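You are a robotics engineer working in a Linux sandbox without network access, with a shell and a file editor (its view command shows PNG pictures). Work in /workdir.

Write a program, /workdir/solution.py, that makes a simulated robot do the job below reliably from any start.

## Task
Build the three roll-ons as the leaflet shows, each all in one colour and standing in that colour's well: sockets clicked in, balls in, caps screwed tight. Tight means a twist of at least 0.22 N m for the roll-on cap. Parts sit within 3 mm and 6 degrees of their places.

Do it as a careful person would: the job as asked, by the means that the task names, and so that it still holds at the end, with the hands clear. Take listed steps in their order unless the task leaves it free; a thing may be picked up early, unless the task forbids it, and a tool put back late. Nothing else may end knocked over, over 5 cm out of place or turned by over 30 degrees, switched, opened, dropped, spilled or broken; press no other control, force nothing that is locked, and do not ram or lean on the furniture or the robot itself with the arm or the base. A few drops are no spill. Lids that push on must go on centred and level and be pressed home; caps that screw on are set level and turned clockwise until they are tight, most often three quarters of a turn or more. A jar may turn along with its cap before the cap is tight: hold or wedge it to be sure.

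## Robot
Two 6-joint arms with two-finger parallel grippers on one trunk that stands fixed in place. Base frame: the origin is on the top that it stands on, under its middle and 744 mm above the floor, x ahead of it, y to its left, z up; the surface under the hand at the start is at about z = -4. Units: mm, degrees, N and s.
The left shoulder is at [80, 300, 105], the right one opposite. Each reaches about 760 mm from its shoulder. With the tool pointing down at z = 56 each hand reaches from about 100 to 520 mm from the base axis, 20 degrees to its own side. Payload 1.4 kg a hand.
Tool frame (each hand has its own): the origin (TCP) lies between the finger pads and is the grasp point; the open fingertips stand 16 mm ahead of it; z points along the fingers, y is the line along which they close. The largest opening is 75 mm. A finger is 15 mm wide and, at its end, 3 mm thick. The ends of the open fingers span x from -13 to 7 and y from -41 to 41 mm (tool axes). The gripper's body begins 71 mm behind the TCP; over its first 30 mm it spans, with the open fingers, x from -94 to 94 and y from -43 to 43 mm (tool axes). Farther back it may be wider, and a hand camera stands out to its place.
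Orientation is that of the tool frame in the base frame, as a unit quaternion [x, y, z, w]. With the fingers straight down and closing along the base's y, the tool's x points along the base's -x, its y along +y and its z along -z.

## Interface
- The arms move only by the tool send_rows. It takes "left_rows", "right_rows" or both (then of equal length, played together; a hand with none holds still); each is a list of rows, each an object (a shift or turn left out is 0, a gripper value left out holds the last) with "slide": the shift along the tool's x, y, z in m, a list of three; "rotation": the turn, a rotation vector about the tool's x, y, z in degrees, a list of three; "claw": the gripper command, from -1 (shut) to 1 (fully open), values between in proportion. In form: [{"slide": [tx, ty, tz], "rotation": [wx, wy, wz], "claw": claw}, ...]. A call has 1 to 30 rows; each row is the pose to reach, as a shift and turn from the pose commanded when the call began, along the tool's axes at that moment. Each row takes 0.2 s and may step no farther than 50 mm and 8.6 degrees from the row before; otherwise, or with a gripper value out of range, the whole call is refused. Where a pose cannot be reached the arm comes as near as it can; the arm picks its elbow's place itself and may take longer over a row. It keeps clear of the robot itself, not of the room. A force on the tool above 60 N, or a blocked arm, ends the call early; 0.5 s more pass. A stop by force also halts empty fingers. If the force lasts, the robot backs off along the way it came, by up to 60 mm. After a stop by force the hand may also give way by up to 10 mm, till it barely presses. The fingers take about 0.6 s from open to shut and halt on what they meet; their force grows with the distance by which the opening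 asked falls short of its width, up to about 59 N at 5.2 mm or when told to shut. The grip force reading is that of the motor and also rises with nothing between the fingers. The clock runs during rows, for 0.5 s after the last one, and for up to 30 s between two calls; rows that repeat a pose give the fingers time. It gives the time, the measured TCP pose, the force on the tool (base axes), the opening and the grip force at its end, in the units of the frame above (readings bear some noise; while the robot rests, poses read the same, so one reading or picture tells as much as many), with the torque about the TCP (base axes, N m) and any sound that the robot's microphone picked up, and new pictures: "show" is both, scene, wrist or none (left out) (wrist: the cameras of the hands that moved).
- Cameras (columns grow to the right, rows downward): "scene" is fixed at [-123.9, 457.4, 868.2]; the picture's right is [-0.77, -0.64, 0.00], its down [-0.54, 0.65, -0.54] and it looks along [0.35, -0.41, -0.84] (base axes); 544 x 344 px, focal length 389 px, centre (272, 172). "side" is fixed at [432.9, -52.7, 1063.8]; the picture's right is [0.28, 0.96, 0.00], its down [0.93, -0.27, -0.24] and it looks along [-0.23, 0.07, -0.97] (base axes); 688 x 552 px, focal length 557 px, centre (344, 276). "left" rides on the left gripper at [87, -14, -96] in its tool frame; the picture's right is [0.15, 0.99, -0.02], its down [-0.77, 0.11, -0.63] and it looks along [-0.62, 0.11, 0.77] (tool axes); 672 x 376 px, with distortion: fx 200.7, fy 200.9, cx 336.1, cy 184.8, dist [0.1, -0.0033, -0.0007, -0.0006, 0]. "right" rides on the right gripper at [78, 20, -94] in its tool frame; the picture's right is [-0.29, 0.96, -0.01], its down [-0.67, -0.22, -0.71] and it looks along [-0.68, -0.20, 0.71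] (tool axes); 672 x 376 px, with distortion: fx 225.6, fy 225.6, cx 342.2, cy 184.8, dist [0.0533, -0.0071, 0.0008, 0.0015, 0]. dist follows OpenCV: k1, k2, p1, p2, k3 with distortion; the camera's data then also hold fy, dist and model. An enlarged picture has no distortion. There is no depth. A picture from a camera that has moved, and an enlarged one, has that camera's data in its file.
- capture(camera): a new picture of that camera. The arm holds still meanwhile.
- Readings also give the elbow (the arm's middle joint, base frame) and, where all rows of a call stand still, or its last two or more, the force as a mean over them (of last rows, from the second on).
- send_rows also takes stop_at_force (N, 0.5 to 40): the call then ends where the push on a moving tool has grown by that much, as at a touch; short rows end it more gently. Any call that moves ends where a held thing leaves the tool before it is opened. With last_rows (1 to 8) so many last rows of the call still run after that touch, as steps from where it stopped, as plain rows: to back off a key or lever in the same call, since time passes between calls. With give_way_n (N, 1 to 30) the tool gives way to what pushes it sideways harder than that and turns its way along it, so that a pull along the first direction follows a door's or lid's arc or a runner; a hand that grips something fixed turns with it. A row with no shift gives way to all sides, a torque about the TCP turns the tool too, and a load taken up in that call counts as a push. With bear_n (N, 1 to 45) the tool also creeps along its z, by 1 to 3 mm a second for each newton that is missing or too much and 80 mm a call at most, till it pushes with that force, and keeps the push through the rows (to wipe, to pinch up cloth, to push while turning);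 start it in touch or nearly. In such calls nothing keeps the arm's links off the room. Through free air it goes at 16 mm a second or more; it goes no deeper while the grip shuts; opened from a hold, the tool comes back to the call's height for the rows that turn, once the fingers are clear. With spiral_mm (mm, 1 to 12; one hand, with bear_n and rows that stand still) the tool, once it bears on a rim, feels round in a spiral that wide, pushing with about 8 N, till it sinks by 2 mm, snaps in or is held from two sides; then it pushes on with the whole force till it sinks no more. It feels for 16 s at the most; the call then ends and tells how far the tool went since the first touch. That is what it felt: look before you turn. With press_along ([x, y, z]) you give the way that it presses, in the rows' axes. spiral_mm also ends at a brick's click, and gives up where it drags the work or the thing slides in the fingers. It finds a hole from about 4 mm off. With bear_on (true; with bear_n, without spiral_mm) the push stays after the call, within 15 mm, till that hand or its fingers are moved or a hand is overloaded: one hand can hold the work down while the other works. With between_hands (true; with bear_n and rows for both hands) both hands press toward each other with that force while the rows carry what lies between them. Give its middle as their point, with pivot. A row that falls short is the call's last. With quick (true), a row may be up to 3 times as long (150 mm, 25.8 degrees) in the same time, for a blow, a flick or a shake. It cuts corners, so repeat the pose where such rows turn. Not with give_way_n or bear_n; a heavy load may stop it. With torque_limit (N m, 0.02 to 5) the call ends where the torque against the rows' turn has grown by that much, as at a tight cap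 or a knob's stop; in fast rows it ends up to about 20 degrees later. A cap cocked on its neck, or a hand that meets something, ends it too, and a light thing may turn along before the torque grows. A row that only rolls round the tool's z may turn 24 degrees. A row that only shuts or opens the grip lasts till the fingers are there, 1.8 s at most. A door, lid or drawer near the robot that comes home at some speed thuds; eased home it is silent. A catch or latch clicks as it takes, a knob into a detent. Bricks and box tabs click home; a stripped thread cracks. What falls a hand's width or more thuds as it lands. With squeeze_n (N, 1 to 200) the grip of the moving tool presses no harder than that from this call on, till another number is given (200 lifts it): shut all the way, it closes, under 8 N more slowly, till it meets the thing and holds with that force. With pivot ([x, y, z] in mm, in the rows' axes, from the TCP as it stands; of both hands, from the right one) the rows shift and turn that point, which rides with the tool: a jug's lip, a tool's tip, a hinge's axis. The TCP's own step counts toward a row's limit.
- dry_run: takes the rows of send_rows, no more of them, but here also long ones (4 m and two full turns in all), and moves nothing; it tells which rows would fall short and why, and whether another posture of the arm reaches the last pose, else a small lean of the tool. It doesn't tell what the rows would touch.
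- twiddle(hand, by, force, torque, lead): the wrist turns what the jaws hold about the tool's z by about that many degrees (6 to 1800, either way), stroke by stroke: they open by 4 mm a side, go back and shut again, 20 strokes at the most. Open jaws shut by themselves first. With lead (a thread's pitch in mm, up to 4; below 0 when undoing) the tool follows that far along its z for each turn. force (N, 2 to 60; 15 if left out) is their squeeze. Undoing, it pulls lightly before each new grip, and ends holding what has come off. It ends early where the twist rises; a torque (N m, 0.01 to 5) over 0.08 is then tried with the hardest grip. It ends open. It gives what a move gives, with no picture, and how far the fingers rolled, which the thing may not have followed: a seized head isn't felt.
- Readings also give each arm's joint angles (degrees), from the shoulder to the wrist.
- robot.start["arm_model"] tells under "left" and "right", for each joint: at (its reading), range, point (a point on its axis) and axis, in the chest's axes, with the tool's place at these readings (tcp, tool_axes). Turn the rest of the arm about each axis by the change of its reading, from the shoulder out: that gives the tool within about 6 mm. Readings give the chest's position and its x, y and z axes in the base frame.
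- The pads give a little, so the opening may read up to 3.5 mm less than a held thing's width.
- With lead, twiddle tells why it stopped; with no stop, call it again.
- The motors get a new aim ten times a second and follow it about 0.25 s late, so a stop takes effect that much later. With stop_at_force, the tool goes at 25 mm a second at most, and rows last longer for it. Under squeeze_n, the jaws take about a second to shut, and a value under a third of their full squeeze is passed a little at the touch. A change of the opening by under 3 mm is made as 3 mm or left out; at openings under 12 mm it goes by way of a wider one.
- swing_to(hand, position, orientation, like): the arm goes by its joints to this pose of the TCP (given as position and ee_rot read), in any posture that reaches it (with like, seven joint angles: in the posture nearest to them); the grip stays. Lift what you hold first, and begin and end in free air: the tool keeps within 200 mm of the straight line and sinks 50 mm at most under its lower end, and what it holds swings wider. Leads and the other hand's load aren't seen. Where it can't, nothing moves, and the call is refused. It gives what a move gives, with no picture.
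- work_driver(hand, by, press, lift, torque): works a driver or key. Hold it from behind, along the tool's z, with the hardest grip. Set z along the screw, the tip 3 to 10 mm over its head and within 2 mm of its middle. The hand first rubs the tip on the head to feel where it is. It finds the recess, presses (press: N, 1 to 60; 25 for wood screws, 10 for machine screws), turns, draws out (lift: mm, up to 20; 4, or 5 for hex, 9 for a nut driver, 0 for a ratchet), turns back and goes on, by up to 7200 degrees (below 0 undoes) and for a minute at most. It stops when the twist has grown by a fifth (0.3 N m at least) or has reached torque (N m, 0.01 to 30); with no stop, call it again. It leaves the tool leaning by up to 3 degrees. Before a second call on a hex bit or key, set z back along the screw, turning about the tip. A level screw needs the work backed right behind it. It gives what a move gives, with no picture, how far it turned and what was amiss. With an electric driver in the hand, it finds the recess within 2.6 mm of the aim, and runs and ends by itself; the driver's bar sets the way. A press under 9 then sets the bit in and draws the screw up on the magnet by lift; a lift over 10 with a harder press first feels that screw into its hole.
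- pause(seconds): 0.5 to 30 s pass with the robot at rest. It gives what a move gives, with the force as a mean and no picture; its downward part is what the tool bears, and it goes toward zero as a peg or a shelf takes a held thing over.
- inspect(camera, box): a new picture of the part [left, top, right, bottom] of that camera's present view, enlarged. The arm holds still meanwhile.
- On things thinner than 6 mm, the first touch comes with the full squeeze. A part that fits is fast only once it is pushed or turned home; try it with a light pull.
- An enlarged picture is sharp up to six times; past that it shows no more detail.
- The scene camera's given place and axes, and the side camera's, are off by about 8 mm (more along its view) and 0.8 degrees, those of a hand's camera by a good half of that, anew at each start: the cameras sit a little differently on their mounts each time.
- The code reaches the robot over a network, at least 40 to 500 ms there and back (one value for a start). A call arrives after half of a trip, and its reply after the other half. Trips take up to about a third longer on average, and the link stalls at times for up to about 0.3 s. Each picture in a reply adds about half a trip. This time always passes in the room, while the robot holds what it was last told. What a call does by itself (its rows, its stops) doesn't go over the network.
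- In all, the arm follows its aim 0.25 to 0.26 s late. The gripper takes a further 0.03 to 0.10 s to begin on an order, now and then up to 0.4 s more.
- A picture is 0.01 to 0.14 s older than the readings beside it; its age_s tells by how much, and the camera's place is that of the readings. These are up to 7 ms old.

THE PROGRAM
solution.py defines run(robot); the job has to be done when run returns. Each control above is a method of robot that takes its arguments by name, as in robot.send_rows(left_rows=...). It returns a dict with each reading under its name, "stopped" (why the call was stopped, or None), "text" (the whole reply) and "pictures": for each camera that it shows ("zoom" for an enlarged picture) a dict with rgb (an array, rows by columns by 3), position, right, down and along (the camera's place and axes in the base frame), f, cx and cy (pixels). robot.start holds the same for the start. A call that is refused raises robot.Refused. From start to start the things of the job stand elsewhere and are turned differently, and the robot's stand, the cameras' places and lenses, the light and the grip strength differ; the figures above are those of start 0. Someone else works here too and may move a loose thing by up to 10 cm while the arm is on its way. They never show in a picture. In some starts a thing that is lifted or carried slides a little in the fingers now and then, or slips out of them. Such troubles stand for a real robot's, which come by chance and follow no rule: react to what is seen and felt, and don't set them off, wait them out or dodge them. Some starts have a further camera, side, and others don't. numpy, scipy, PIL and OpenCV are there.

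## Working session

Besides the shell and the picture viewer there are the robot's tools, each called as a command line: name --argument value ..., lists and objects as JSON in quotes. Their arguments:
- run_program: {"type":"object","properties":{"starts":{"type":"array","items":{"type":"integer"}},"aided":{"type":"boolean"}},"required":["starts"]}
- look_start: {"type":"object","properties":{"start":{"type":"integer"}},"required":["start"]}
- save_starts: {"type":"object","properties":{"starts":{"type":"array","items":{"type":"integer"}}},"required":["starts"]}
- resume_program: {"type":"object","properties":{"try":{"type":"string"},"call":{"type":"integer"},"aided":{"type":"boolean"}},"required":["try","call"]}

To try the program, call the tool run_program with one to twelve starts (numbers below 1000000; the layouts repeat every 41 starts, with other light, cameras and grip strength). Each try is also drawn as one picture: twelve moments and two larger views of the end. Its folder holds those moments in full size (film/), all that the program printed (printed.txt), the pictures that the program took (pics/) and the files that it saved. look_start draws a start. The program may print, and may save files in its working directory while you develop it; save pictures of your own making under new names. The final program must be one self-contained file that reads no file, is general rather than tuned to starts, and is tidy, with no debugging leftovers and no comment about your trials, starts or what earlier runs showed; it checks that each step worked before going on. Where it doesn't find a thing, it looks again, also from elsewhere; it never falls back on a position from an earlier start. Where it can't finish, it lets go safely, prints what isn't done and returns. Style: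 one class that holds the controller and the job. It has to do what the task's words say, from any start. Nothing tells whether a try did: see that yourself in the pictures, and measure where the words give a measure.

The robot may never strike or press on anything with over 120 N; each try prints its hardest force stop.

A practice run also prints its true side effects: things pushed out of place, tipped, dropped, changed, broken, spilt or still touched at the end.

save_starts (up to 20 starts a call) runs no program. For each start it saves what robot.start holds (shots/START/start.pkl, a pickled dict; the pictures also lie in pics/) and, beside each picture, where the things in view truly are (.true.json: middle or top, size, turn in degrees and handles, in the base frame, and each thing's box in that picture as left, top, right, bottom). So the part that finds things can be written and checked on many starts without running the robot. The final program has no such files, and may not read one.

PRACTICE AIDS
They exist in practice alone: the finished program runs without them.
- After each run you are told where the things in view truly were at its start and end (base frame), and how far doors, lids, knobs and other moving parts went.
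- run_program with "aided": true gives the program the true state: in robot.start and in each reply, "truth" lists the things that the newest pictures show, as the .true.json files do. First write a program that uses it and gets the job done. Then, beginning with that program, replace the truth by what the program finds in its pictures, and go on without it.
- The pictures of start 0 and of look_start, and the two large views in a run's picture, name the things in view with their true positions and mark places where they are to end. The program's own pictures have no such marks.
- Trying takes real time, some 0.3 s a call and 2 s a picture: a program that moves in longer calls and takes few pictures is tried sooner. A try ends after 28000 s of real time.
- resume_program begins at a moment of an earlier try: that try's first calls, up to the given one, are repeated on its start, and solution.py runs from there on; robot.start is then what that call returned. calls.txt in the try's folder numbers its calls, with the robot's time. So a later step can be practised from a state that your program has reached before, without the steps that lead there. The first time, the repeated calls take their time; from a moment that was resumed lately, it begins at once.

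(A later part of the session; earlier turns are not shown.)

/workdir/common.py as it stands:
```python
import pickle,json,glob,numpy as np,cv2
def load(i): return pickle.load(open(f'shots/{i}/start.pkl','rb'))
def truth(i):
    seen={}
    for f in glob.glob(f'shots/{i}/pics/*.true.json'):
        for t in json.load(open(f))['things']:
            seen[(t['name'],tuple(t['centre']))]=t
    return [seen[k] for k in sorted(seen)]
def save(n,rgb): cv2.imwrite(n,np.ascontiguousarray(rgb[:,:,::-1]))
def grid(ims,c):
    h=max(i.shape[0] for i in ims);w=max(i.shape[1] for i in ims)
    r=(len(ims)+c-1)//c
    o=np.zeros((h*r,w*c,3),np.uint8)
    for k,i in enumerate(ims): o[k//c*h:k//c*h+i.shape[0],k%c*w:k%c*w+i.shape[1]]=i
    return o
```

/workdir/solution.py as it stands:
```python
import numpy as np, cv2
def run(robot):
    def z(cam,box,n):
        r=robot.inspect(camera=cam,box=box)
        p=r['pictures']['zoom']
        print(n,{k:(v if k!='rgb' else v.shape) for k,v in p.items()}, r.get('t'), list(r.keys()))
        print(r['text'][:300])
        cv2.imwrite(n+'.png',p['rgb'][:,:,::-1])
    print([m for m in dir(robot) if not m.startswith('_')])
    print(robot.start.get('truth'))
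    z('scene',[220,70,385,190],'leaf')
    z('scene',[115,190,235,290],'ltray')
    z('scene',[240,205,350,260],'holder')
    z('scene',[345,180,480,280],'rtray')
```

View /workdir/tmp/a.png

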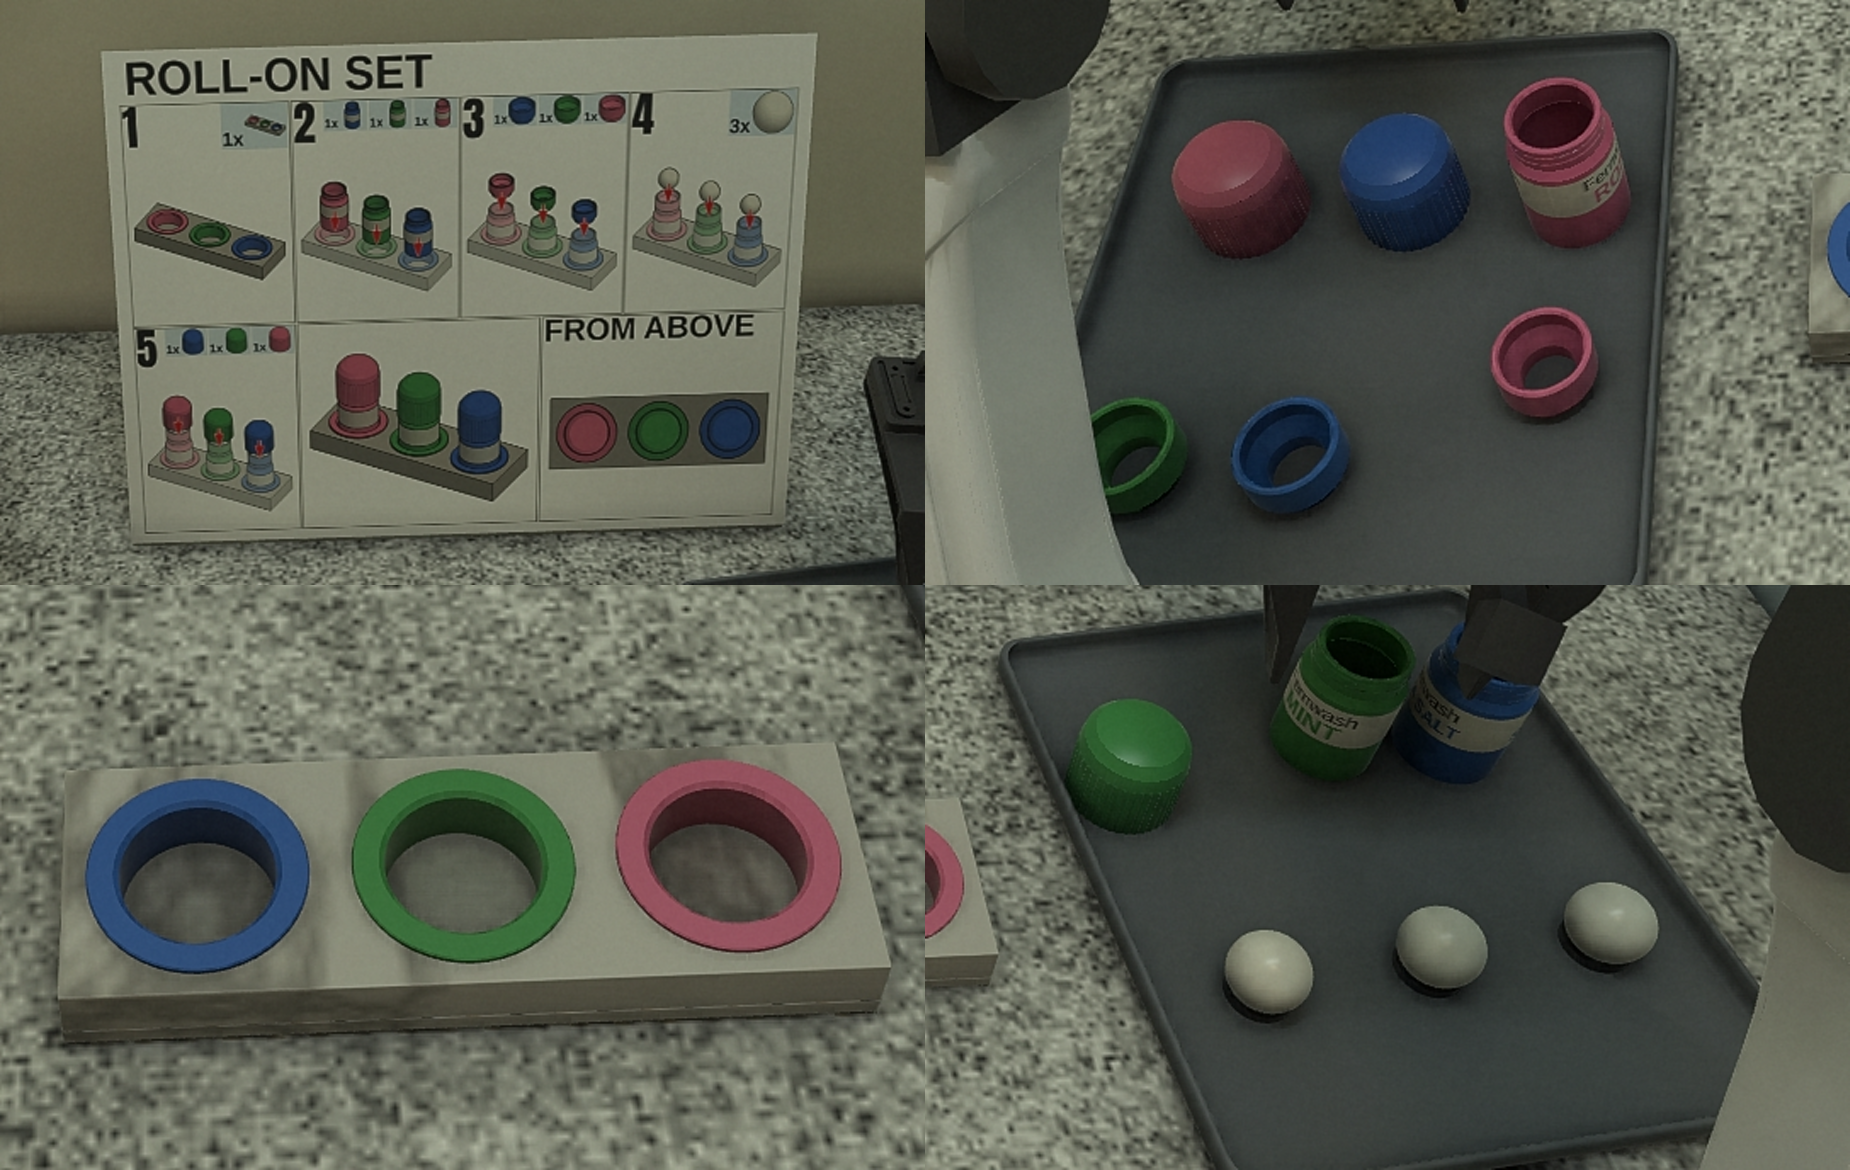

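```bash
cd /workdir; cat > kin.py <<'E'
import numpy as np, cv2
from scipy.spatial.transform import Rotation as Rot
def rotm(v):
    return cv2.Rodrigues(np.asarray(v,float))[0]
def rotv(R):
    return Rot.from_matrix(R).as_rotvec()
def pose(R,p):
    T=np.eye(4);T[:3,:3]=R;T[:3,3]=p;return T
DOWN=np.diag([-1.,1,-1])
def down(yaw=0,pitch=0):
    return rotm([0,0,np.radians(yaw)])@rotm([0,-np.radians(pitch),0])@DOWN
J=[0,1,3,4,5,6]
class Chain:
    def __init__(s,m,chest):
        s.at=np.radians(np.array(m['at'])[J]); s.lim=np.radians(np.array(m['range'])[J])
        s.pt=np.array(m['point'])[J]+chest; a=np.array(m['axis'])[J]; s.ax=a/np.linalg.norm(a,axis=1)[:,None]
        u,_,v=np.linalg.svd(np.array(m['tool_axes']).T)
        s.T0=pose(u@v,np.array(m['tcp'])+chest)
    def fk(s,q,jac=False):
        T=np.eye(4);A=[];P=[]
        for i in range(6):
            A.append(T[:3,:3]@s.ax[i]);P.append(T[:3,:3]@s.pt[i]+T[:3,3])
            R=rotm(s.ax[i]*(q[i]-s.at[i])); T=T@pose(R,s.pt[i]-R@s.pt[i])
        T=T@s.T0
        if not jac: return T
        A=np.array(A);P=np.array(P)
        return T,np.vstack([np.cross(A,T[:3,3]-P).T,A.T]),A,P
    def ik(s,G,q):
        q=q.copy()
        for _ in range(60):
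            T,Jm,_,_=s.fk(q,True)
            e=np.r_[G[:3,3]-T[:3,3],200*rotv(G[:3,:3]@T[:3,:3].T)]
            if np.linalg.norm(e)<.01: break
            Jm[3:]*=200
            d=np.linalg.solve(Jm.T@Jm+25*np.eye(6),Jm.T@e)
            q+=d*min(1,.4/abs(d).max())
        return q,np.linalg.norm(e)
    def margin(s,q): return np.degrees(np.minimum(q-s.lim[:,0],s.lim[:,1]-q))
E
python3 -c "
from common import *; from kin import *
np.set_printoptions(precision=1,suppress=True,linewidth=200)
s=load(0)
c=Chain(s['arm_model']['left'],np.array([0,0,105.]))
print(c.pt)
for z in [20,60,100,120,130,140,150,160,180]:
    o=[]
    for r in [100,150,200,250,300,350,400,450,480,510,540]:
        q,e=c.ik(pose(down(),[60+r,300,z]),c.at); o.append('%6.1f'%c.margin(q).min() if e<1 else '   -  ')
    print(z,*o)
for i in range(1,6):
    s2=load(i)
    for h in ['left','right']:
        c=Chain(s['arm_model'][h],np.array([0,0,105.]))
        T=c.fk(np.radians(np.array(s2[h+'_joint angles'])[J])); print(i,h,T[:3,3]-s2[h+'_position'],s2[h+'_position'],s2['chest position'],s2[h+'_joint angles'])
print(load(26)['text'])
"
```

```text
[[ 60.  300.   64.1]
 [ 80.  299.8 105. ]
 [191.2 298.8 344.5]
 [443.5 296.6 344.5]
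 [482.6 296.3 270.3]
 [442.9 296.3 235.2]]
20   26.5   34.9   37.3   36.3   33.4   28.6   21.4    8.9    -      -      -  
60   20.2   25.3   27.4   27.1   24.8   20.3   12.9   -3.6    -      -      -  
100   10.7   15.6   18.0   18.1   16.0   11.5    3.3    -      -      -      -  
120    6.3   11.0   13.4   13.5   11.5    6.9   -2.4    -      -      -      -  
130    4.2    8.8   11.1   11.3    9.2    4.5   -5.6    -      -      -      -  
140    2.0    6.6    8.9    9.0    6.9    2.0   -9.2    -      -      -      -  
150   -0.1    4.4    6.6    6.7    4.5   -0.6  -13.8    -      -      -      -  
160   -2.1    2.2    4.3    4.4    2.1   -3.3  -23.1    -      -      -      -  
180   -6.3   -2.2   -0.2   -0.3   -2.9   -9.3    -      -      -      -      -  
1 left [-0.2  0.2 -0.2] [397.7, 294.4, 114.9] [0.2, 0.0, 104.9] [0.5, 25.1, 0.0, 76.3, 79.2, 89.3, 0.6]
1 right [-0.1 -0.3  0.5] [398.1, -295.0, 119.9] [0.2, 0.0, 104.9] [0.4, 26.1, 0.0, 73.7, 81.6, 89.4, 0.8]
2 left [ 0.2 -0.1 -0.2] [392.6, 294.9, 116.2] [-0.2, -0.1, 105.1] [0.5, 25.1, 0.0, 76.2, 80.4, 89.4, 0.7]
2 right [ 0.1 -0.3 -0. ] [398.3, -294.8, 120.3] [-0.2, -0.1, 105.1] [0.4, 26.1, 0.0, 73.7, 81.5, 89.4, 1.0]
3 left [-0.3 -0.1 -0.3] [397.7, 293.8, 115.8] [0.1, -0.1, 104.9] [0.6, 25.1, 0.0, 76.1, 79.4, 89.2, 0.6]
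3 right [0.5 0.1 0.1] [398.7, -294.2, 120.2] [0.1, -0.1, 104.9] [0.5, 26.0, 0.0, 73.8, 81.2, 89.2, 0.8]
4 left [ 0.1 -0.   0.1] [396.9, 295.1, 115.1] [-0.0, 0.1, 105.0] [0.5, 25.1, 0.0, 76.2, 79.4, 89.5, 0.7]
4 right [ 0.3 -0.   0.4] [398.9, -294.3, 119.9] [-0.0, 0.1, 105.0] [0.5, 26.0, 0.0, 73.8, 81.2, 89.2, 0.5]
5 left [-0.1  0.  -0. ] [398.2, 294.2, 118.5] [0.0, 0.2, 105.0] [0.6, 25.1, 0.0, 75.4, 79.9, 89.4, 0.7]
5 right [ 0.  -0.2 -0.2] [395.3, -295.5, 127.8] [0.0, 0.2, 105.0] [0.5, 25.9, 0.0, 72.4, 83.4, 89.4, -0.5]
t: 0.0
left_position: [231.1, 503.2, 114.8]
left_ee_rot: [-0.003, 1.0, 0.001, -0.001]
left_ft_force: [-0.1, -0.6, 0.1]
left_torque: [0.03, 0.0, -0.01]
left_grip_width: 75.0
left_finger_force: 0.0
left_joint angles: [-43.3, 5.3, 0.0, 101.4, 73.3, 90.1, -43.0]
left_elbow: [92.0, 330.1, 368.0]
right_position: [397.5, -294.1, 120.6]
right_ee_rot: [0.001, 1.0, 0.007, -0.013]
right_ft_force: [-0.3, 0.5, 0.3]
right_torque: [-0.02, -0.02, 0.0]
right_grip_width: 75.0
right_finger_force: 0.0
right_joint angles: [0.5, 26.1, 0.0, 73.6, 81.7, 89.2, 0.6]
right_elbow: [196.1, -299.1, 342.1]
chest position: [0.0, 0.0, 104.9]
chest axes: [[1.0, 0.0, 0.0], [0.0, 1.0, 0.0], [0.0, 0.0, 1.0]]
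```

```bash
cd /workdir; cat > exp_base.py <<'E'
import pickle
np.set_printoptions(precision=1,suppress=True,linewidth=200)
class Arm:
    def __init__(s,robot,h,log):
        s.robot=robot;s.h=h;s.log=log
        s.ch=Chain(robot.start['arm_model'][h],np.array([0,0,105.]))
        s.take(robot.start); s.cmd=s.T.copy(); s.base=s.ch.pt[0][:2]
    def take(s,r):
        h=s.h;s.r=r
        s.T=pose(Rot.from_quat(r[h+'_ee_rot']).as_matrix(),r[h+'_position']); s.q=np.radians(np.array(r[h+'_joint angles'])[J])
        s.F=np.array(r[h+'_ft_force']);s.M=np.array(r[h+'_torque']);s.w=r[h+'_grip_width']
    def rows(s,Ts,claw=None):
        o=[]
        for T in Ts:
            D=np.linalg.inv(s.cmd)@T
            d={'slide':(D[:3,3]/1000).tolist(),'rotation':np.degrees(rotv(D[:3,:3])).tolist()}
            if claw is not None:d['claw']=claw
            o.append(d)
        return o
    def send(s,Ts,claw=None,tag='',**k):
        for i in range(0,len(Ts),30):
            r=s.robot.send_rows(**{s.h+'_rows':s.rows(Ts[i:i+30],claw)},**k)
            s.cmd=Ts[i:i+30][-1].copy(); s.take(r)
            if r['stopped']: break
        s.rep(tag); return r
    def rep(s,tag):
        qc,e=s.ch.ik(s.cmd,s.q)
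        s.log.append(dict(k='mv',h=s.h,tag=tag,cmd=s.cmd.copy(),T=s.T,q=s.q,qc=qc,F=s.F,M=s.M,w=s.w,t=s.r['t'],text=s.r['text']))
        print(s.h[0],tag,s.r['t'],s.T[:3,3],'err',s.T[:3,3]-s.cmd[:3,3],np.degrees(rotv(s.T[:3,:3]@s.cmd[:3,:3].T)),'dq',np.degrees(s.q-qc),'F',s.F,'M',s.M*100,'w',s.w,s.r['stopped'] or '')
    def line(s,G,step=30,ang=6,A=None):
        A=s.cmd if A is None else A
        v=rotv(G[:3,:3]@A[:3,:3].T); d=G[:3,3]-A[:3,3]
        n=int(max(1,np.ceil(np.linalg.norm(d)/step),np.ceil(np.degrees(np.linalg.norm(v))/ang)))
        return [pose(rotm(v*t)@A[:3,:3],A[:3,3]+d*t) for t in np.arange(1,n+1)/n]
    def go(s,G,claw=None,step=30,ang=6,hold=1,**k):
        return s.send(s.line(G,step,ang)+[G]*hold,claw,**k)
    def swing(s,G):
        r=s.robot.swing_to(hand=s.h,position=G[:3,3].tolist(),orientation=Rot.from_matrix(G[:3,:3]).as_quat().tolist(),like=s.r[s.h+'_joint angles'])
        s.cmd=G.copy();s.take(r);s.rep('swing');return r
    def at(s,p,pitch,dyaw=0):
        d=np.array(p[:2])-s.base
        return pose(down(np.degrees(np.arctan2(d[1],d[0]))+dyaw,pitch),p)
    def snap(s,tag='',box=None,cam=None):
        cam=cam or s.h
        r=s.robot.inspect(camera=cam,box=box) if box else s.robot.capture(camera=cam)
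        p=r['pictures']['zoom' if box else cam]
        s.log.append(dict(k='pic',h=s.h,cam=cam,tag=tag,T=s.T,q=s.q,w=s.w,pic=p,truth=r.get('truth')))
        return r
E
cat > e1.py <<'E'
def run(robot):
    log=[]
    try:
        for h,sg in (('left',1),('right',-1)):
            a=Arm(robot,h,log)
            a.snap('start')
            r=a.swing(a.at([350,300*sg,150],0))
            if sg>0:
                print(r['text']);r=a.snap('a');print(r['text'],list(r.keys()))
                r=robot.dry_run(left_rows=[{'slide':[0,0,0]}]);print(r)
                r=robot.dry_run(left_rows=[{'slide':[-.4,0,0]}]);print(r)
                G=a.cmd.copy()
                for ax in range(3):
                    for d in [2,4,6,8,12,16,12,8,4,0]:
                        H=G.copy();H[ax,3]-=d
                        r=a.go(H,tag=f'ax{ax} -{d}')
                print(r['text'])
            for p,pi,dy in [([280,300,170],0,0),([330,300,140],-10,0),([330,300,140],0,50),([330,300,140],0,-50),([400,250,160],30,0),([330,100,130],0,0),([340,20,100],0,0),([340,20,130],20,0),([340,20,130],40,0),([340,20,130],40,35),([340,20,130],40,-35),([400,-60,130],40,0),([400,-20,200],45,0)]:
                a.go(a.at([p[0],p[1]*sg,p[2]],pi,dy),tag=str((p,pi,dy)))
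                a.snap(str((p,pi,dy)))
            for c in (0.3,-.4,-1,1):
                a.go(a.cmd,claw=c,hold=3,tag='claw');a.snap('claw')
            if sg>0:
                a.go(a.at([380,0,150],0,43+0));
                a.snap('g',box=[170,0,370,200],cam='scene')
                a.go(a.at([380,0,110],0,43-90));
                a.snap('g',box=[170,30,370,230],cam='scene')
                a.go(a.at([380,0,150],90,0));
                a.snap('g',cam='side');a.snap('g',box=[250,170,470,380],cam='side')
            a.go(a.at([280,300*sg,170],0))
    finally:
        pickle.dump(log,open('log.pkl','wb'))
E
cat kin.py exp_base.py e1.py > solution.py
```

```text
(no output)
```

run_program --starts '[5]' --aided true

```text
start 5: the program ran to its end; ended at 162 s after 114 calls; force stops 0; side effects: none; picture: runs/004_start5/film.png
truly, at the start (base frame, mm): marble holder middle [341.0, -21.0, 13.0], turned 95.0 degrees; roll-on bottle middle [363.0, 214.0, 38.0], turned -3.0 degrees; roller ball middle [312.0, -259.0, 20.0], turned 29.0 degrees; roll-on bottle middle [449.0, -322.0, 38.0], turned -147.0 degrees; roller ball middle [327.0, -335.0, 20.0], turned -22.0 degrees; roll-on bottle middle [449.0, -381.0, 38.0], turned -178.0 degrees; roller ball middle [342.0, -411.0, 20.0], turned -71.0 degrees; ball socket middle [276.0, 207.0, 15.0], turned -83.0 degrees; roll-on cap middle [353.0, 364.0, 27.0], turned 103.0 degrees; ball socket middle [227.0, 366.0, 15.0], turned 126.0 degrees; roll-on cap middle [416.0, -220.0, 27.0], turned 14.0 degrees; ball socket middle [230.0, 300.0, 15.0], turned -88.0 degrees; roll-on cap middle [360.0, 291.0, 27.0], turned -96.0 degrees; parts tray middle [384.0, -324.0, 6.0], turned -79.0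 degrees; parts tray middle [307.0, 293.0, 6.0], turned -83.0 degrees; roll-on set leaflet middle [641.0, -36.0, 131.0], turned -85.0 degrees
truly, at the end (base frame, mm): marble holder middle [341.0, -21.0, 13.0], turned 95.0 degrees; roll-on bottle middle [363.0, 214.0, 38.0], turned -3.0 degrees; roller ball middle [312.0, -259.0, 20.0], turned 29.0 degrees; roll-on bottle middle [449.0, -322.0, 38.0], turned -147.0 degrees; roller ball middle [327.0, -335.0, 20.0], turned -22.0 degrees; roll-on bottle middle [449.0, -381.0, 38.0], turned -178.0 degrees; roller ball middle [342.0, -411.0, 20.0], turned -71.0 degrees; ball socket middle [276.0, 207.0, 15.0], turned -83.0 degrees; roll-on cap middle [353.0, 364.0, 27.0], turned 103.0 degrees; ball socket middle [227.0, 366.0, 15.0], turned 126.0 degrees; roll-on cap middle [416.0, -220.0, 27.0], turned 14.0 degrees; ball socket middle [230.0, 300.0, 15.0], turned -88.0 degrees; roll-on cap middle [360.0, 291.0, 27.0], turned -96.0 degrees; parts tray middle [307.0, 293.0, 6.0], turned -83.0 degrees; parts tray middle [384.0, -324.0, 6.0], turned -79.0 degrees
0.1 -2.3  2.  -0.5  0.2  0.6] F [ 2.7 -1.   0.8] M [ 1.  4. -3.] w 75.0 
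r ([330, 300, 140], 0, -50) 121.5 [ 323.6 -299.2  141.2] err [-6.4  0.8  1.2] [ 0.  -1.   0.8] dq [-0.1 -2.2  2.  -0.8 -0.2 -0.9] F [2.4 0.  1.2] M [-2.  1.  3.] w 75.0 
r ([400, 250, 160], 30, 0) 125.4 [ 392.2 -252.9  163.2] err [-7.8 -2.9  3.2] [-0.2 -0.9 -0.7] dq [ 0.  -2.5  1.9 -0.3  0.7  0.5] F [2.7 0.1 1.2] M [-2.  3. -4.] w 75.0 
r ([330, 100, 130], 0, 0) 128.5 [ 323.4 -103.   134.4] err [-6.6 -3.   4.4] [-0.2 -2.4 -0.1] dq [ 0.9 -3.5  3.7 -2.   1.5  0.9] F [-2.8 -2.4 -2.9] M [ 2. -7. -1.] w 75.0 
r ([340, 20, 100], 0, 0) 130.7 [335.5 -21.  105.9] err [-4.5 -1.   5.9] [ 0.2 -2.2 -0.2] dq [ 0.8 -3.2  3.7 -2.2  1.4  1. ] F [-3.6 -4.2 -1.6] M [-2. -2.  2.] w 75.0 
r ([340, 20, 130], 20, 0) 133.1 [333.4 -19.9 129.2] err [-6.6  0.1 -0.8] [-0.4 -0.6 -0.3] dq [ 1.  -1.2  1.8 -0.7  1.1  1.1] F [3.9 3.4 2. ] M [-4.  3.  6.] w 75.0 
r ([340, 20, 130], 40, 0) 135.6 [334.1 -19.2 130.8] err [-5.9  0.8  0.8] [-0.  -0.7 -0.2] dq [ 1.1 -1.1  1.1 -0.4  1.2  0.7] F [1.4 1.9 0.6] M [ 0.  3. -1.] w 75.0 
r ([340, 20, 130], 40, 35) 138.3 [332.3 -20.9 132.8] err [-7.7 -0.9  2.8] [-0.2 -1.8 -0.5] dq [ 1.3 -2.7  2.6 -1.6  2.   1. ] F [-2.1 -0.7 -1.4] M [ 3. -4. -3.] w 75.0 
r ([340, 20, 130], 40, -35) 142.4 [332.7 -21.6 133.3] err [-7.3 -1.6  3.3] [ 0.3 -1.6  0.6] dq [ 1.3 -2.3  2.5 -1.4  1.4 -0. ] F [-1.6 -5.  -2.8] M [6. 1. 7.] w 75.0 
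r ([400, -60, 130], 40, 0) 145.5 [390.8  57.8 136.7] err [-9.2 -2.2  6.7] [ 0.4 -1.9 -0.4] dq [ 1.3 -3.   3.4 -1.8  1.9  0.5] F [-1.6 -1.9 -0.7] M [2. 1. 0.] w 75.0 
r ([400, -20, 200], 45, 0) 147.7 [389.1  21.9 196.3] err [-10.9   1.9  -3.7] [-0.5 -0.9  0.1] dq [ 1.7 -1.9  3.3 -1.8  1.8  0.4] F [ 0.3  0.5 -1.7] M [ 4. -6.  0.] w 75.0 
r claw 150.1 [390.2  21.1 196.6] err [-9.8  1.1 -3.4] [-0.4 -1.  -0. ] dq [ 1.5 -1.9  3.2 -1.7  1.7  0.4] F [-0.6 -0.2 -1.7] M [ 3. -6. -3.] w 49.0 
r claw 152.5 [389.8  21.3 197.1] err [-10.2   1.3  -2.9] [-0.3 -1.1 -0.1] dq [ 1.6 -2.   3.3 -1.7  1.8  0.5] F [ 1.   1.3 -0.5] M [ 4.  0. -1.] w 22.9 
r claw 154.9 [389.7  20.8 196.7] err [-10.3   0.8  -3.3] [-0.4 -0.9 -0.1] dq [ 1.5 -2.   3.2 -1.5  1.8  0.5] F [ 0.   1.1 -2. ] M [-2.  0.  1.] w 0.0 
r claw 157.8 [389.3  20.5 197.1] err [-10.7   0.5  -2.9] [-0.6 -0.8 -0. ] dq [ 1.5 -2.   3.2 -1.4  1.8  0.4] F [0.4 0.7 0.2] M [-3.  4.  1.] w 74.7 
r  161.8 [ 276.1 -299.2  174.6] err [-3.9  0.8  4.6] [ 0.3 -3.  -0.1] dq [-0.1 -3.3  1.6 -1.3 -0.3 -0. ] F [1.3 0.5 2.4] M [ 5. -2.  0.] w 74.7
```

```bash
cd /workdir; d=$(ls -d runs/* | tail -1); head -c 14000 $d/printed.txt
```

```text
l swing 1.7 [353.9 297.  148. ] err [ 3.9 -3.  -2. ] [-0.3 -0.2  0.2] dq [ 0.3  0.6 -0.5 -0.4 -0.3  0.6] F [ 3.9 -0.5  2. ] M [-4.  1. -1.] w 75.0 
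t: 1.7
left_position: [353.9, 297.0, 148.0]
left_ee_rot: [-0.002, 1.0, -0.003, 0.002]
left_ft_force: [3.9, -0.5, 2.0]
left_torque: [-0.04, 0.01, -0.01]
left_grip_width: 75.0
left_finger_force: 0.1
left_joint angles: [0.3, 14.5, 0.0, 82.8, 82.4, 89.7, 0.6]
left_elbow: [146.0, 299.1, 361.0]
right_position: [395.3, -295.1, 127.8]
right_ee_rot: [-0.01, 1.0, 0.006, -0.015]
right_ft_force: [0.4, 0.5, 1.0]
right_torque: [-0.02, 0.02, -0.03]
right_grip_width: 75.0
right_finger_force: 0.0
right_joint angles: [0.6, 25.9, 0.0, 72.4, 83.5, 89.3, -0.5]
right_elbow: [195.0, -299.1, 343.0]
chest position: [0.0, 0.2, 105.0]
chest axes: [[1.0, 0.0, 0.0], [0.0, 1.0, 0.0], [0.0, 0.0, 1.0]]
head pan, tilt: [3.6, 45.5]
taken ['stopped', 'text', 'taken', 'truth', 'pictures']
{'stopped': None, 'text': 'every row is in reach', 'every row is in reach': '', 'truth': [{'name': 'marble holder', 'centre': [341.0, -21.0, 13.0], 'size': [245.0, 81.0, 30.0], 'yaw': 95.0, 'tilt': 0, 'foot_top_z': [-2.0, 28.0]}, {'name': 'roll-on bottle', 'centre': [363.0, 214.0, 38.0], 'size': [47.0, 47.0, 70.0], 'yaw': -3.0, 'tilt': 0, 'foot_top_z': [3.0, 73.0]}, {'name': 'roller ball', 'centre': [312.0, -259.0, 20.0], 'size': [34.0, 34.0, 34.0], 'yaw': 29.0, 'tilt': 0, 'foot_top_z': [3.0, 37.0]}, {'name': 'roll-on bottle', 'centre': [449.0, -322.0, 38.0], 'size': [47.0, 47.0, 70.0], 'yaw': -147.0, 'tilt': 0, 'foot_top_z': [3.0, 73.0]}, {'name': 'roller ball', 'centre': [327.0, -335.0, 20.0], 'size': [34.0, 34.0, 34.0], 'yaw': -22.0, 'tilt': 0, 'foot_top_z': [3.0, 37.0]}, {'name': 'roll-on bottle', 'centre': [449.0, -381.0, 38.0], 'size': [47.0, 47.0, 70.0], 'yaw': -178.0, 'tilt': 0, 'foot_top_z': [3.0, 73.0]}, {'name': 'roller ball', 'centre': [342.0, -411.0, 20.0], 'size': [34.0, 34.0, 34.0], 'yaw': -71.0, 'tilt': 0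, 'foot_top_z': [3.0, 37.0]}, {'name': 'ball socket', 'centre': [276.0, 207.0, 15.0], 'size': [41.0, 41.0, 26.0], 'yaw': -83.0, 'tilt': 0, 'foot_top_z': [3.0, 28.0]}, {'name': 'roll-on cap', 'centre': [353.0, 364.0, 27.0], 'size': [50.0, 50.0, 48.0], 'yaw': 103.0, 'tilt': 0, 'foot_top_z': [3.0, 50.0]}, {'name': 'ball socket', 'centre': [227.0, 366.0, 15.0], 'size': [41.0, 41.0, 26.0], 'yaw': 126.0, 'tilt': 0, 'foot_top_z': [3.0, 28.0]}, {'name': 'roll-on cap', 'centre': [416.0, -220.0, 27.0], 'size': [50.0, 50.0, 48.0], 'yaw': 14.0, 'tilt': 0, 'foot_top_z': [3.0, 50.0]}, {'name': 'ball socket', 'centre': [230.0, 300.0, 15.0], 'size': [41.0, 41.0, 26.0], 'yaw': -88.0, 'tilt': 0, 'foot_top_z': [3.0, 28.0]}, {'name': 'roll-on cap', 'centre': [360.0, 291.0, 27.0], 'size': [50.0, 50.0, 48.0], 'yaw': -96.0, 'tilt': 0, 'foot_top_z': [3.0, 50.0]}, {'name': 'parts tray', 'centre': [384.0, -324.0, 6.0], 'size': [255.0, 289.0, 15.0], 'yaw': -79.0, 'tilt': 0, 'foot_top_z': [-2.0, 13.0]}, {'name': 'parts tray', 'centre': [307.0, 293.0, 6.0], 'size': [255.0, 289.0, 15.0], 'yaw': -83.0, 'tilt': 0, 'foot_top_z': [-2.0, 13.0]}, {'name': 'roll-on set leaflet', 'centre': [641.0, -36.0, 131.0], 'size': [420.0, 193.0, 265.0], 'yaw': -85.0, 'tilt': 0, 'foot_top_z': [-2.0, 264.0]}], 'pictures': {}}
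{'stopped': None, 'text': 'left hand would fall short: row 1 (row 1: joint 4 at its end (1 is at the shoulder); short by 341.0 mm and 0.0 degrees; no clear posture reaches the last pose from here)', 'left hand would fall short': 'row 1 (row 1: joint 4 at its end (1 is at the shoulder); short by 341.0 mm and 0.0 degrees; no clear posture reaches the last pose from here)', 'truth': [{'name': 'marble holder', 'centre': [341.0, -21.0, 13.0], 'size': [245.0, 81.0, 30.0], 'yaw': 95.0, 'tilt': 0, 'foot_top_z': [-2.0, 28.0]}, {'name': 'roll-on bottle', 'centre': [363.0, 214.0, 38.0], 'size': [47.0, 47.0, 70.0], 'yaw': -3.0, 'tilt': 0, 'foot_top_z': [3.0, 73.0]}, {'name': 'roller ball', 'centre': [312.0, -259.0, 20.0], 'size': [34.0, 34.0, 34.0], 'yaw': 29.0, 'tilt': 0, 'foot_top_z': [3.0, 37.0]}, {'name': 'roll-on bottle', 'centre': [449.0, -322.0, 38.0], 'size': [47.0, 47.0, 70.0], 'yaw': -147.0, 'tilt': 0, 'foot_top_z': [3.0, 73.0]}, {'name': 'roller ball', 'centre': [327.0, -335.0, 20.0], 'size': [34.0, 34.0, 34.0], 'yaw': -22.0, 'tilt': 0, 'foot_top_z': [3.0, 37.0]}, {'name': 'roll-on bottle', 'centre': [449.0, -381.0, 38.0], 'size': [47.0, 47.0, 70.0], 'yaw': -178.0, 'tilt': 0, 'foot_top_z': [3.0, 73.0]}, {'name': 'roller ball', 'centre': [342.0, -411.0, 20.0], 'size': [34.0, 34.0, 34.0], 'yaw': -71.0, 'tilt': 0, 'foot_top_z': [3.0, 37.0]}, {'name': 'ball socket', 'centre': [276.0, 207.0, 15.0], 'size': [41.0, 41.0, 26.0], 'yaw': -83.0, 'tilt': 0, 'foot_top_z': [3.0, 28.0]}, {'name': 'roll-on cap', 'centre': [353.0, 364.0, 27.0], 'size': [50.0, 50.0, 48.0], 'yaw': 103.0, 'tilt': 0, 'foot_top_z': [3.0, 50.0]}, {'name': 'ball socket', 'centre': [227.0, 366.0, 15.0], 'size': [41.0, 41.0, 26.0], 'yaw': 126.0, 'tilt': 0, 'foot_top_z': [3.0, 28.0]}, {'name': 'roll-on cap', 'centre':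 [416.0, -220.0, 27.0], 'size': [50.0, 50.0, 48.0], 'yaw': 14.0, 'tilt': 0, 'foot_top_z': [3.0, 50.0]}, {'name': 'ball socket', 'centre': [230.0, 300.0, 15.0], 'size': [41.0, 41.0, 26.0], 'yaw': -88.0, 'tilt': 0, 'foot_top_z': [3.0, 28.0]}, {'name': 'roll-on cap', 'centre': [360.0, 291.0, 27.0], 'size': [50.0, 50.0, 48.0], 'yaw': -96.0, 'tilt': 0, 'foot_top_z': [3.0, 50.0]}, {'name': 'parts tray', 'centre': [384.0, -324.0, 6.0], 'size': [255.0, 289.0, 15.0], 'yaw': -79.0, 'tilt': 0, 'foot_top_z': [-2.0, 13.0]}, {'name': 'parts tray', 'centre': [307.0, 293.0, 6.0], 'size': [255.0, 289.0, 15.0], 'yaw': -83.0, 'tilt': 0, 'foot_top_z': [-2.0, 13.0]}, {'name': 'roll-on set leaflet', 'centre': [641.0, -36.0, 131.0], 'size': [420.0, 193.0, 265.0], 'yaw': -85.0, 'tilt': 0, 'foot_top_z': [-2.0, 264.0]}], 'pictures': {}}
l ax0 -2 4.3 [352.3 296.7 147.6] err [ 4.3 -3.3 -2.4] [-0.3  0.1  0.2] dq [ 0.4  1.  -0.6 -0.2 -0.3  0.6] F [ 2.5 -1.3  0.5] M [ 1. -4.  5.] w 75.0 
l ax0 -4 5.6 [348.6 298.  146.9] err [ 2.6 -2.  -3.1] [-0.3  0.3  0.3] dq [ 0.2  0.9 -0.4 -0.1 -0.3  0.5] F [ 3.1 -1.  -0.5] M [-4.  0.  2.] w 75.0 
l ax0 -6 6.9 [346.  297.6 147.3] err [ 2.  -2.4 -2.7] [-0.3  0.5  0.3] dq [ 0.2  0.9 -0.3 -0.  -0.3  0.5] F [ 2.2 -0.1  1.2] M [-1. -2. -1.] w 75.0 
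l ax0 -8 8.2 [343.9 297.7 148.3] err [ 1.9 -2.3 -1.7] [-0.3  0.3  0.3] dq [ 0.2  0.8 -0.4  0.1 -0.3  0.5] F [ 2.8 -0.6  0.7] M [-1.  2.  1.] w 75.0 
l ax0 -12 9.5 [339.5 297.8 147.9] err [ 1.5 -2.2 -2.1] [-0.3  0.7  0.2] dq [ 0.2  0.9 -0.5  0.3 -0.3  0.5] F [ 2.7 -0.2  0.5] M [0. 4. 1.] w 75.0 
l ax0 -16 10.8 [335.2 297.9 148.5] err [ 1.2 -2.1 -1.5] [-0.3  0.8  0.3] dq [ 0.1  0.9 -0.6  0.5 -0.3  0.5] F [2.9 0.  1.7] M [-2.  3.  4.] w 75.0 
l ax0 -12 12.2 [335.3 297.9 148.2] err [-2.7 -2.1 -1.8] [-0.3  0.8  0.3] dq [ 0.1  0.   0.5  0.3 -0.3  0.5] F [-0.1  0.3 -1.1] M [-2.  4.  3.] w 75.0 
l ax0 -8 13.4 [338.1 298.  150. ] err [-3.9 -2.   0. ] [-0.3  0.2  0.3] dq [ 0.1 -0.7  0.9 -0.  -0.3  0.5] F [-2.4  0.  -1.9] M [-3.  1.  6.] w 75.0 
l ax0 -4 14.8 [343.8 298.  150.4] err [-2.2 -2.   0.4] [-0.3 -0.1  0.3] dq [ 0.1 -0.6  0.6 -0.1 -0.3  0.5] F [-2.1 -0.2 -1.9] M [1. 1. 0.] w 75.0 
l ax0 -0 16.1 [347.8 298.5 149.6] err [-2.2 -1.5 -0.4] [-0.3 -0.2  0.3] dq [-0.  -0.6  0.8 -0.3 -0.3  0.4] F [-3.1 -0.4 -1.7] M [0. 0. 3.] w 75.0 
l ax1 -2 17.3 [348.3 297.6 149.8] err [-1.7 -0.4 -0.2] [-0.3 -0.3  0.2] dq [-0.2 -0.6  0.7 -0.4 -0.3  0.1] F [-1.8 -0.4 -1.9] M [-2.  0.  2.] w 75.0 
l ax1 -4 18.6 [349.3 296.9 150.4] err [-0.7  0.9  0.4] [-0.3 -0.3  0.1] dq [-0.3 -0.5  0.4 -0.4 -0.3 -0.2] F [-2.9 -0.5 -1.4] M [-2. -4. -1.] w 75.0 
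l ax1 -6 19.8 [349.4 294.3 150.6] err [-0.6  0.3  0.6] [-0.3 -0.5  0. ] dq [-0.2 -0.5  0.4 -0.4 -0.3 -0.2] F [-1.1  0.  -0.2] M [-4. -2.  0.] w 75.0 
l ax1 -8 21.2 [348.9 293.1 150.7] err [-1.1  1.1  0.7] [-0.5 -0.5 -0.1] dq [-0.4 -0.5  0.5 -0.3 -0.3 -0.4] F [-3.2 -0.3 -0.9] M [-1. -4.  0.] w 75.0 
l ax1 -12 22.4 [349.7 288.7 151.1] err [-0.3  0.7  1.1] [-0.5 -0.5  0. ] dq [-0.3 -0.5  0.3 -0.3 -0.4 -0.4] F [-2.5  0.5 -1.1] M [-1. -2. -5.] w 75.0 
l ax1 -16 23.7 [349.7 284.9 151.2] err [-0.3  0.9  1.2] [-0.5 -0.6  0. ] dq [-0.4 -0.6  0.3 -0.4 -0.4 -0.3] F [-2.3  1.4 -1. ] M [-6. -5. -2.] w 75.0 
l ax1 -12 25.0 [349.9 286.5 151. ] err [-0.1 -1.5  1. ] [-0.3 -0.5  0.2] dq [ 0.  -0.4  0.3 -0.4 -0.4  0.2] F [-1.5 -0.1 -1.7] M [-2.  0.  1.] w 75.0 
l ax1 -8 26.3 [349.9 290.1 150.9] err [-0.1 -1.9  0.9] [-0.3 -0.5  0.3] dq [ 0.1 -0.4  0.3 -0.3 -0.3  0.4] F [-1.4 -0.4 -1.4] M [-5.  0.  4.] w 75.0 
l ax1 -4 27.6 [349.9 292.8 150.8] err [-0.1 -3.2  0.8] [-0.3 -0.5  0.2] dq [ 0.3 -0.4  0.2 -0.3 -0.3  0.6] F [-1.6  0.1 -0.2] M [-3. -7.  4.] w 75.0 
l ax1 -0 28.9 [350.2 296.9 151. ] err [ 0.2 -3.1  1. ] [-0.3 -0.5  0.2] dq [ 0.3 -0.4  0.2 -0.3 -0.3  0.6] F [-1.5 -0.5 -0.4] M [-1. -4.  7.] w 75.0 
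l ax2 -2 30.1 [350.5 296.9 150.9] err [ 0.5 -3.1  2.9] [-0.3 -0.6  0.2] dq [ 0.3 -0.3 -0.3  0.  -0.3  0.6] F [ 0.2 -1.   0.4] M [-3. -3.  2.] w 75.0 
l ax2 -4 31.4 [350.1 297.1 150.1] err [ 0.1 -2.9  4.1] [-0.3 -0.5  0.2] dq [ 0.3 -0.3 -0.6  0.4 -0.3  0.6] F [ 0.2 -0.2  1. ] M [0. 3. 4.] w 75.0 
l ax2 -6 32.7 [349.4 297.  147.5] err [-0.6 -3.   3.5] [-0.3 -0.2  0.3] dq [ 0.3 -0.2 -0.4  0.5 -0.3  0.6] F [ 1.1 -0.7  1.4] M [-2.  0.  3.] w 75.0 
l ax2 -8 34.1 [349.4 297.1 146. ] err [-0.6 -2.9  4. ] [-0.3 -0.2  0.3] dq [ 0.3 -0.2 -0.6  0.6 -0.3  0.6] F [ 0.3 -0.1  2.1] M [5. 3. 5.] w 75.0 
l ax2 -12 35.4 [349.2 297.  140.5] err [-0.8 -3.   2.5] [-0.3  0.   0.3] dq [ 0.3 -0.1 -0.3  0.6 -0.3  0.6] F [-0.1 -1.3  0.4] M [-4.  8.  7.] w 75.0 
l ax2 -16 36.7 [349.7 297.2 136.9] err [-0.3 -2.8  2.9] [-0.3 -0.1  0.3] dq [ 0.3 -0.1 -0.5  0.6 -0.3  0.6] F [ 0.4 -1.   1.2] M [-3.  2.  0.] w 75.0 
l ax2 -12 38.0 [348.9 298.4 136.9] err [-1.1 -1.6 -1.1] [-0.3  0.1  0.3] dq [ 0.1 -0.1  0.4 -0.2 -0.3  0.4] F [-1.4 -0.6 -0.6] M [-3. -2.  6.] w 75.0 
l ax2 -8 39.3 [349.8 298.5 140.6] err [-0.2 -1.5 -1.4] [-0.3 -0.2  0.3] dq [ 0.1 -0.2  0.6 -0.6 -0.3  0.4] F [-0.9 -0.6 -1.8] M [-1. -3. -3.] w 75.0 
l ax2 -4 40.6 [350.  298.4 145.4] err [ 0.  -1.6 -0.6] [-0.3 -0.2  0.3] dq [ 0.1 -0.3  0.5 -0.5 -0.3  0.4] F [-2.5 -0.2 -1.1] M [-3. -2.  2.] w 75.0 
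l ax2 -0 41.9 [349.8 298.6 150.1] err [-0.2 -1.4  0.1] [-0.3 -0.3  0.2] dq [-0.  -0.4  0.4 -0.4 -0.3  0.4] F [-2.8 -0.2 -1.7] M [-2. -1. -2.] w 75.0 
t: 41.9
left_position: [349.8, 298.6, 150.1]
left_ee_rot: [-0.002, 1.0, -0.003, 0.003]
left_ft_force: [-2.8, -0.2, -1.7]
left_torque: [-0.02, -0.01, -0.02]
left_grip_width: 75.0
left_finger_force: 0.0
left_joint angles: [0.0, 13.5, 0.0, 83.7, 82.4, 89.7, 0.4]
left_elbow: [142.1, 299.9, 361.9]
right_position: [395.3, -295.2, 127.8]
right_ee_rot: [-0.01, 1.0, 0.006, -0.015]
right_ft_force: [0.2, -0.5, -0.4]
right_torque: [0.0, 0.01, 0.01]
right_grip_width: 75.0
right_finger_force: 0.0
right_joint angles: [0.6, 25.9, 0.0, 72.4, 83.5, 89.3, -0.5]
right_elbow: [195.0, -299.1, 343.0]
left joints allow a turn about the tool's z of: [120.0, -120.0]
chest position: [0.0, 0.2, 105.0]
chest axes: [[1.0, 0.0, 0.0], [0.0, 1.0, 0.0], [0.0, 0.0, 1.0]]
head pan, tilt: [3.6, 45.5]
l ([280, 300, 170], 0, 0) 43.6 [284.5 298.9 168.9] err [ 4.5 -1.1 -1.1] [-0.3 -0.2  0.3] dq [-0.   0.8 -0.6 -0.5 -0.3  0.3] F [ 2.4 -0.1  2.4] M [4. 1. 0.] w 75.0 
l ([330, 300, 140], -10, 0) 45.4 [320.7 299.1 143.7] err [-9.3 -0.9  3.7] [-0.3 -2.4  0.1] dq [-0.  -4.3  3.8 -2.  -0.3  0.1] F [-3.4 -0.3 -2.5] M [-1. -3.  3.] w 75.0 
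l ([330, 300, 140], 0, 50) 48.8 [321.6 299.1 142.9] err [-8.4 -0.9  2.9] [-0.4 -1.2 -0.6] dq [-0.3 -2.8  2.4 -0.6 -0.5 -0.9] F [2.1 0.1 1.5] M [-5.  2. -3.] w 75.0 
l ([330, 300, 140], 0, -50) 53.9 [321.4 299.3 142.2] err [-8.6 -0.7  2.2] [-0.2 -0.9  0.8] dq [ 0.2 -2.6  2.3 -0.6 -0.1  1.1] F [-0.2  1.3 -1. ] M [-3.  0.  3.] w 75.0 
l ([400, 250, 160], 30, 0) 57.4 [391.6 250.5 163.8] err [-8.4  0.5  3.8] [ 0.1 -1.2 -0.5] dq [ 0.3 -2.7  2.  -0.4  0.3 -0.3] F [2.  0.6 1.1] M [ 2.  3. -7.] w 75.0 
l ([330, 100, 130], 0, 0) 60.4 [322.9 101.3 133. ] err [-7.1  1.3  3. ] [-0.1 -2.6  0.2] dq [ 1.1 -3.7  4.3 -2.7  1.4  1.2] F [-1.3  1.7 -0.8] M [ 1. -4. -5.] w 75.0 
l ([340, 20, 100], 0, 0) 62.7 [335.1  19.9 106.4] err [-4.9 -0.1  6.4] [-0.5 -2.3  0.5] dq [ 0.9 -3.3  3.7 -2.4  1.3  1.4] F [-3.6  3.5 -2.4] M [-3.  3.  2.] w 75.0 
l ([340, 20, 130], 20, 0) 65.1 [333.2  20.  130. ] err [-6.8  0.   0. ] [ 0.8 -0.9  0.3] dq [ 1.3 -1.2  1.7 -0.5  1.8  1.2] F [ 2.2 -2.6  0.6] M [-1.  3.  1.] w 75.0 
l ([340, 20, 130], 40, 0) 67.5 [333.6  19.4 131.6] err [-6.4 -0.6  1.6] [ 0.5 -1.2  0.6] dq [ 1.6 -1.2  1.1 -0.3  2.3  0.9] F [ 3.1 -4.1  1.2] M [5. 9. 2.] w 75.0 
l ([340, 20, 130], 40, 35) 70.3 [331.7  20.6 134.3] err [-8.3  0.6  4.3] [-0.2 -2.1 -0.4] dq [ 1.7 -2.4  2.5 -1.3  2.   0.3] F [-1.1  2.9 -0.8] M [  3.   2. -11.] w 75.0 
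l ([340, 20, 130], 40, -35) 74.3 [329.6  20.6 133.5] err [-10.4   0.6   3.5] [-0.1 -2.1  0.2] dq [ 1.6 -3.4  3.3 -2.1  1.9  1. ] F [-2.5  1.1 -1.2] M [ 0. -4.  6.] w 75.0 
l ([400, -60, 130], 40, 0) 77.1 [391.7 -57.6 137.5] err [-8.3  2.4  7.5] [-0.3 -2.  -0.6] dq [ 1.  -3.1  3.2 -1.7  1.2 -0.5] F [-2.3  2.3 -1.8] M [-7.  0. -5.] w 75.0 
l ([400, -20, 200], 45, 0) 79.3 [391.1 -22.6 196. ] err [-8.9 -2.6 -4. ] [ 0.8 -1.2 -0.5] dq [ 1.6 -1.5  3.  -1.8  1.8 -0.2] F [ 0.9 -0.4 -1.6] M [-2. -4.  0.] w 75.0 
l claw 81.7 [390.6 -22.3 197.4] err [-9.4 -2.3 -2.6] [ 0.6 -1.4 -0.5] dq [ 1.6 -1.7  3.  -1.8  1.8 -0.2] F [-0.4 -0.9  0.8] M [-2. -4. -3.] w 49.0 
l claw 84.1 [390.3 -22.2 197.2] err [-9.7 -2.2 -2.8] [ 0.7 -1.2 -0.6] dq [ 1.7 -1.7  3.  -1.7  1.8 -0.2] F [-0.6  0.2 -0.8] M [-4. -3. -3.] w 22.9 
l claw 86.5 [390.3 -22.  197.5] err [-9.7 -2.  -2.5] [ 0.6 -1.3 -0.5] dq [ 1.6 -1.8  3.  -1.7  1.8 -0.2] F [ 0.1 -0.1 -0.4] M [-3. -2. -4.] w 0.0 
l claw 89.1 [390.5 -21.9 197.9] err [-9.5 -1.9 -2.1] [ 0.6 -1.3 -0.5] dq [ 1.6 -1.8  3.  -1.7  1.8 -0.2] F [ 1.8 -1.4 -0.1] M [ 7. -1. -2.] w 74.4 
l  92.4 [380.7 -10.2 171.3] err [  0.7 -10.2  21.3] [ -5.5 -15.2 -10.9] dq [  3.4 -27.6  45.8 -32.6  
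```

```bash
cd /workdir; cat >> common.py <<'E'
import re,os
np.set_printoptions(precision=1,suppress=True,linewidth=200)
def last(k=1): return sorted(glob.glob('runs/*'),key=lambda d:int(d.split('/')[1].split('_')[0]))[-k]
def rundir(n): return glob.glob('runs/%03d_*'%n)[0]
def extra(text): return ' | '.join(l for l in text.split('\n') if not re.match(r'(t:|left_|right_|chest|head pan|left joints allow|right joints allow)',l))
E
python3 -c "
from common import *
L=pickle.load(open(last()+'/log.pkl','rb'))
for e in L:
    if e['k']=='mv' and extra(e['text']): print(e['t'],e['tag'],extra(e['text']))
P=[e for e in L if e['k']=='pic']
print([(i,e['cam'][0],e['tag']) for i,e in enumerate(P)][:24])
save('tmp/a.png',grid([P[i]['pic']['rgb'][:400] for i in [2,4,7,9,11,14,17,19,20,22,24,31]],3))
"
```

```text
45.4 ([330, 300, 140], -10, 0) left hand out of reach, approached as far as the arm can: row 2 (row 2: joint 4 at its end (1 is at the shoulder); short by 9.0 mm and 2.0 degrees)
92.4  left hand out of reach, approached as far as the arm can: row 9 (row 9: joint 4 at its end (1 is at the shoulder); short by 3.0 mm and 5.0 degrees)
113.2 ([330, 300, 140], -10, 0) right hand out of reach, approached as far as the arm can: row 2 (row 2: joint 4 at its end (1 is at the shoulder); short by 8.0 mm and 2.0 degrees)
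[(0, 'l', 'start'), (1, 'l', 'a'), (2, 'l', '([280, 300, 170], 0, 0)'), (3, 'l', '([330, 300, 140], -10, 0)'), (4, 'l', '([330, 300, 140], 0, 50)'), (5, 'l', '([330, 300, 140], 0, -50)'), (6, 'l', '([400, 250, 160], 30, 0)'), (7, 'l', '([330, 100, 130], 0, 0)'), (8, 'l', '([340, 20, 100], 0, 0)'), (9, 'l', '([340, 20, 130], 20, 0)'), (10, 'l', '([340, 20, 130], 40, 0)'), (11, 'l', '([340, 20, 130], 40, 35)'), (12, 'l', '([340, 20, 130], 40, -35)'), (13, 'l', '([400, -60, 130], 40, 0)'), (14, 'l', '([400, -20, 200], 45, 0)'), (15, 'l', 'claw'), (16, 'l', 'claw'), (17, 'l', 'claw'), (18, 'l', 'claw'), (19, 's', 'g'), (20, 's', 'g'), (21, 's', 'g'), (22, 's', 'g'), (23, 'r', 'start')]
```

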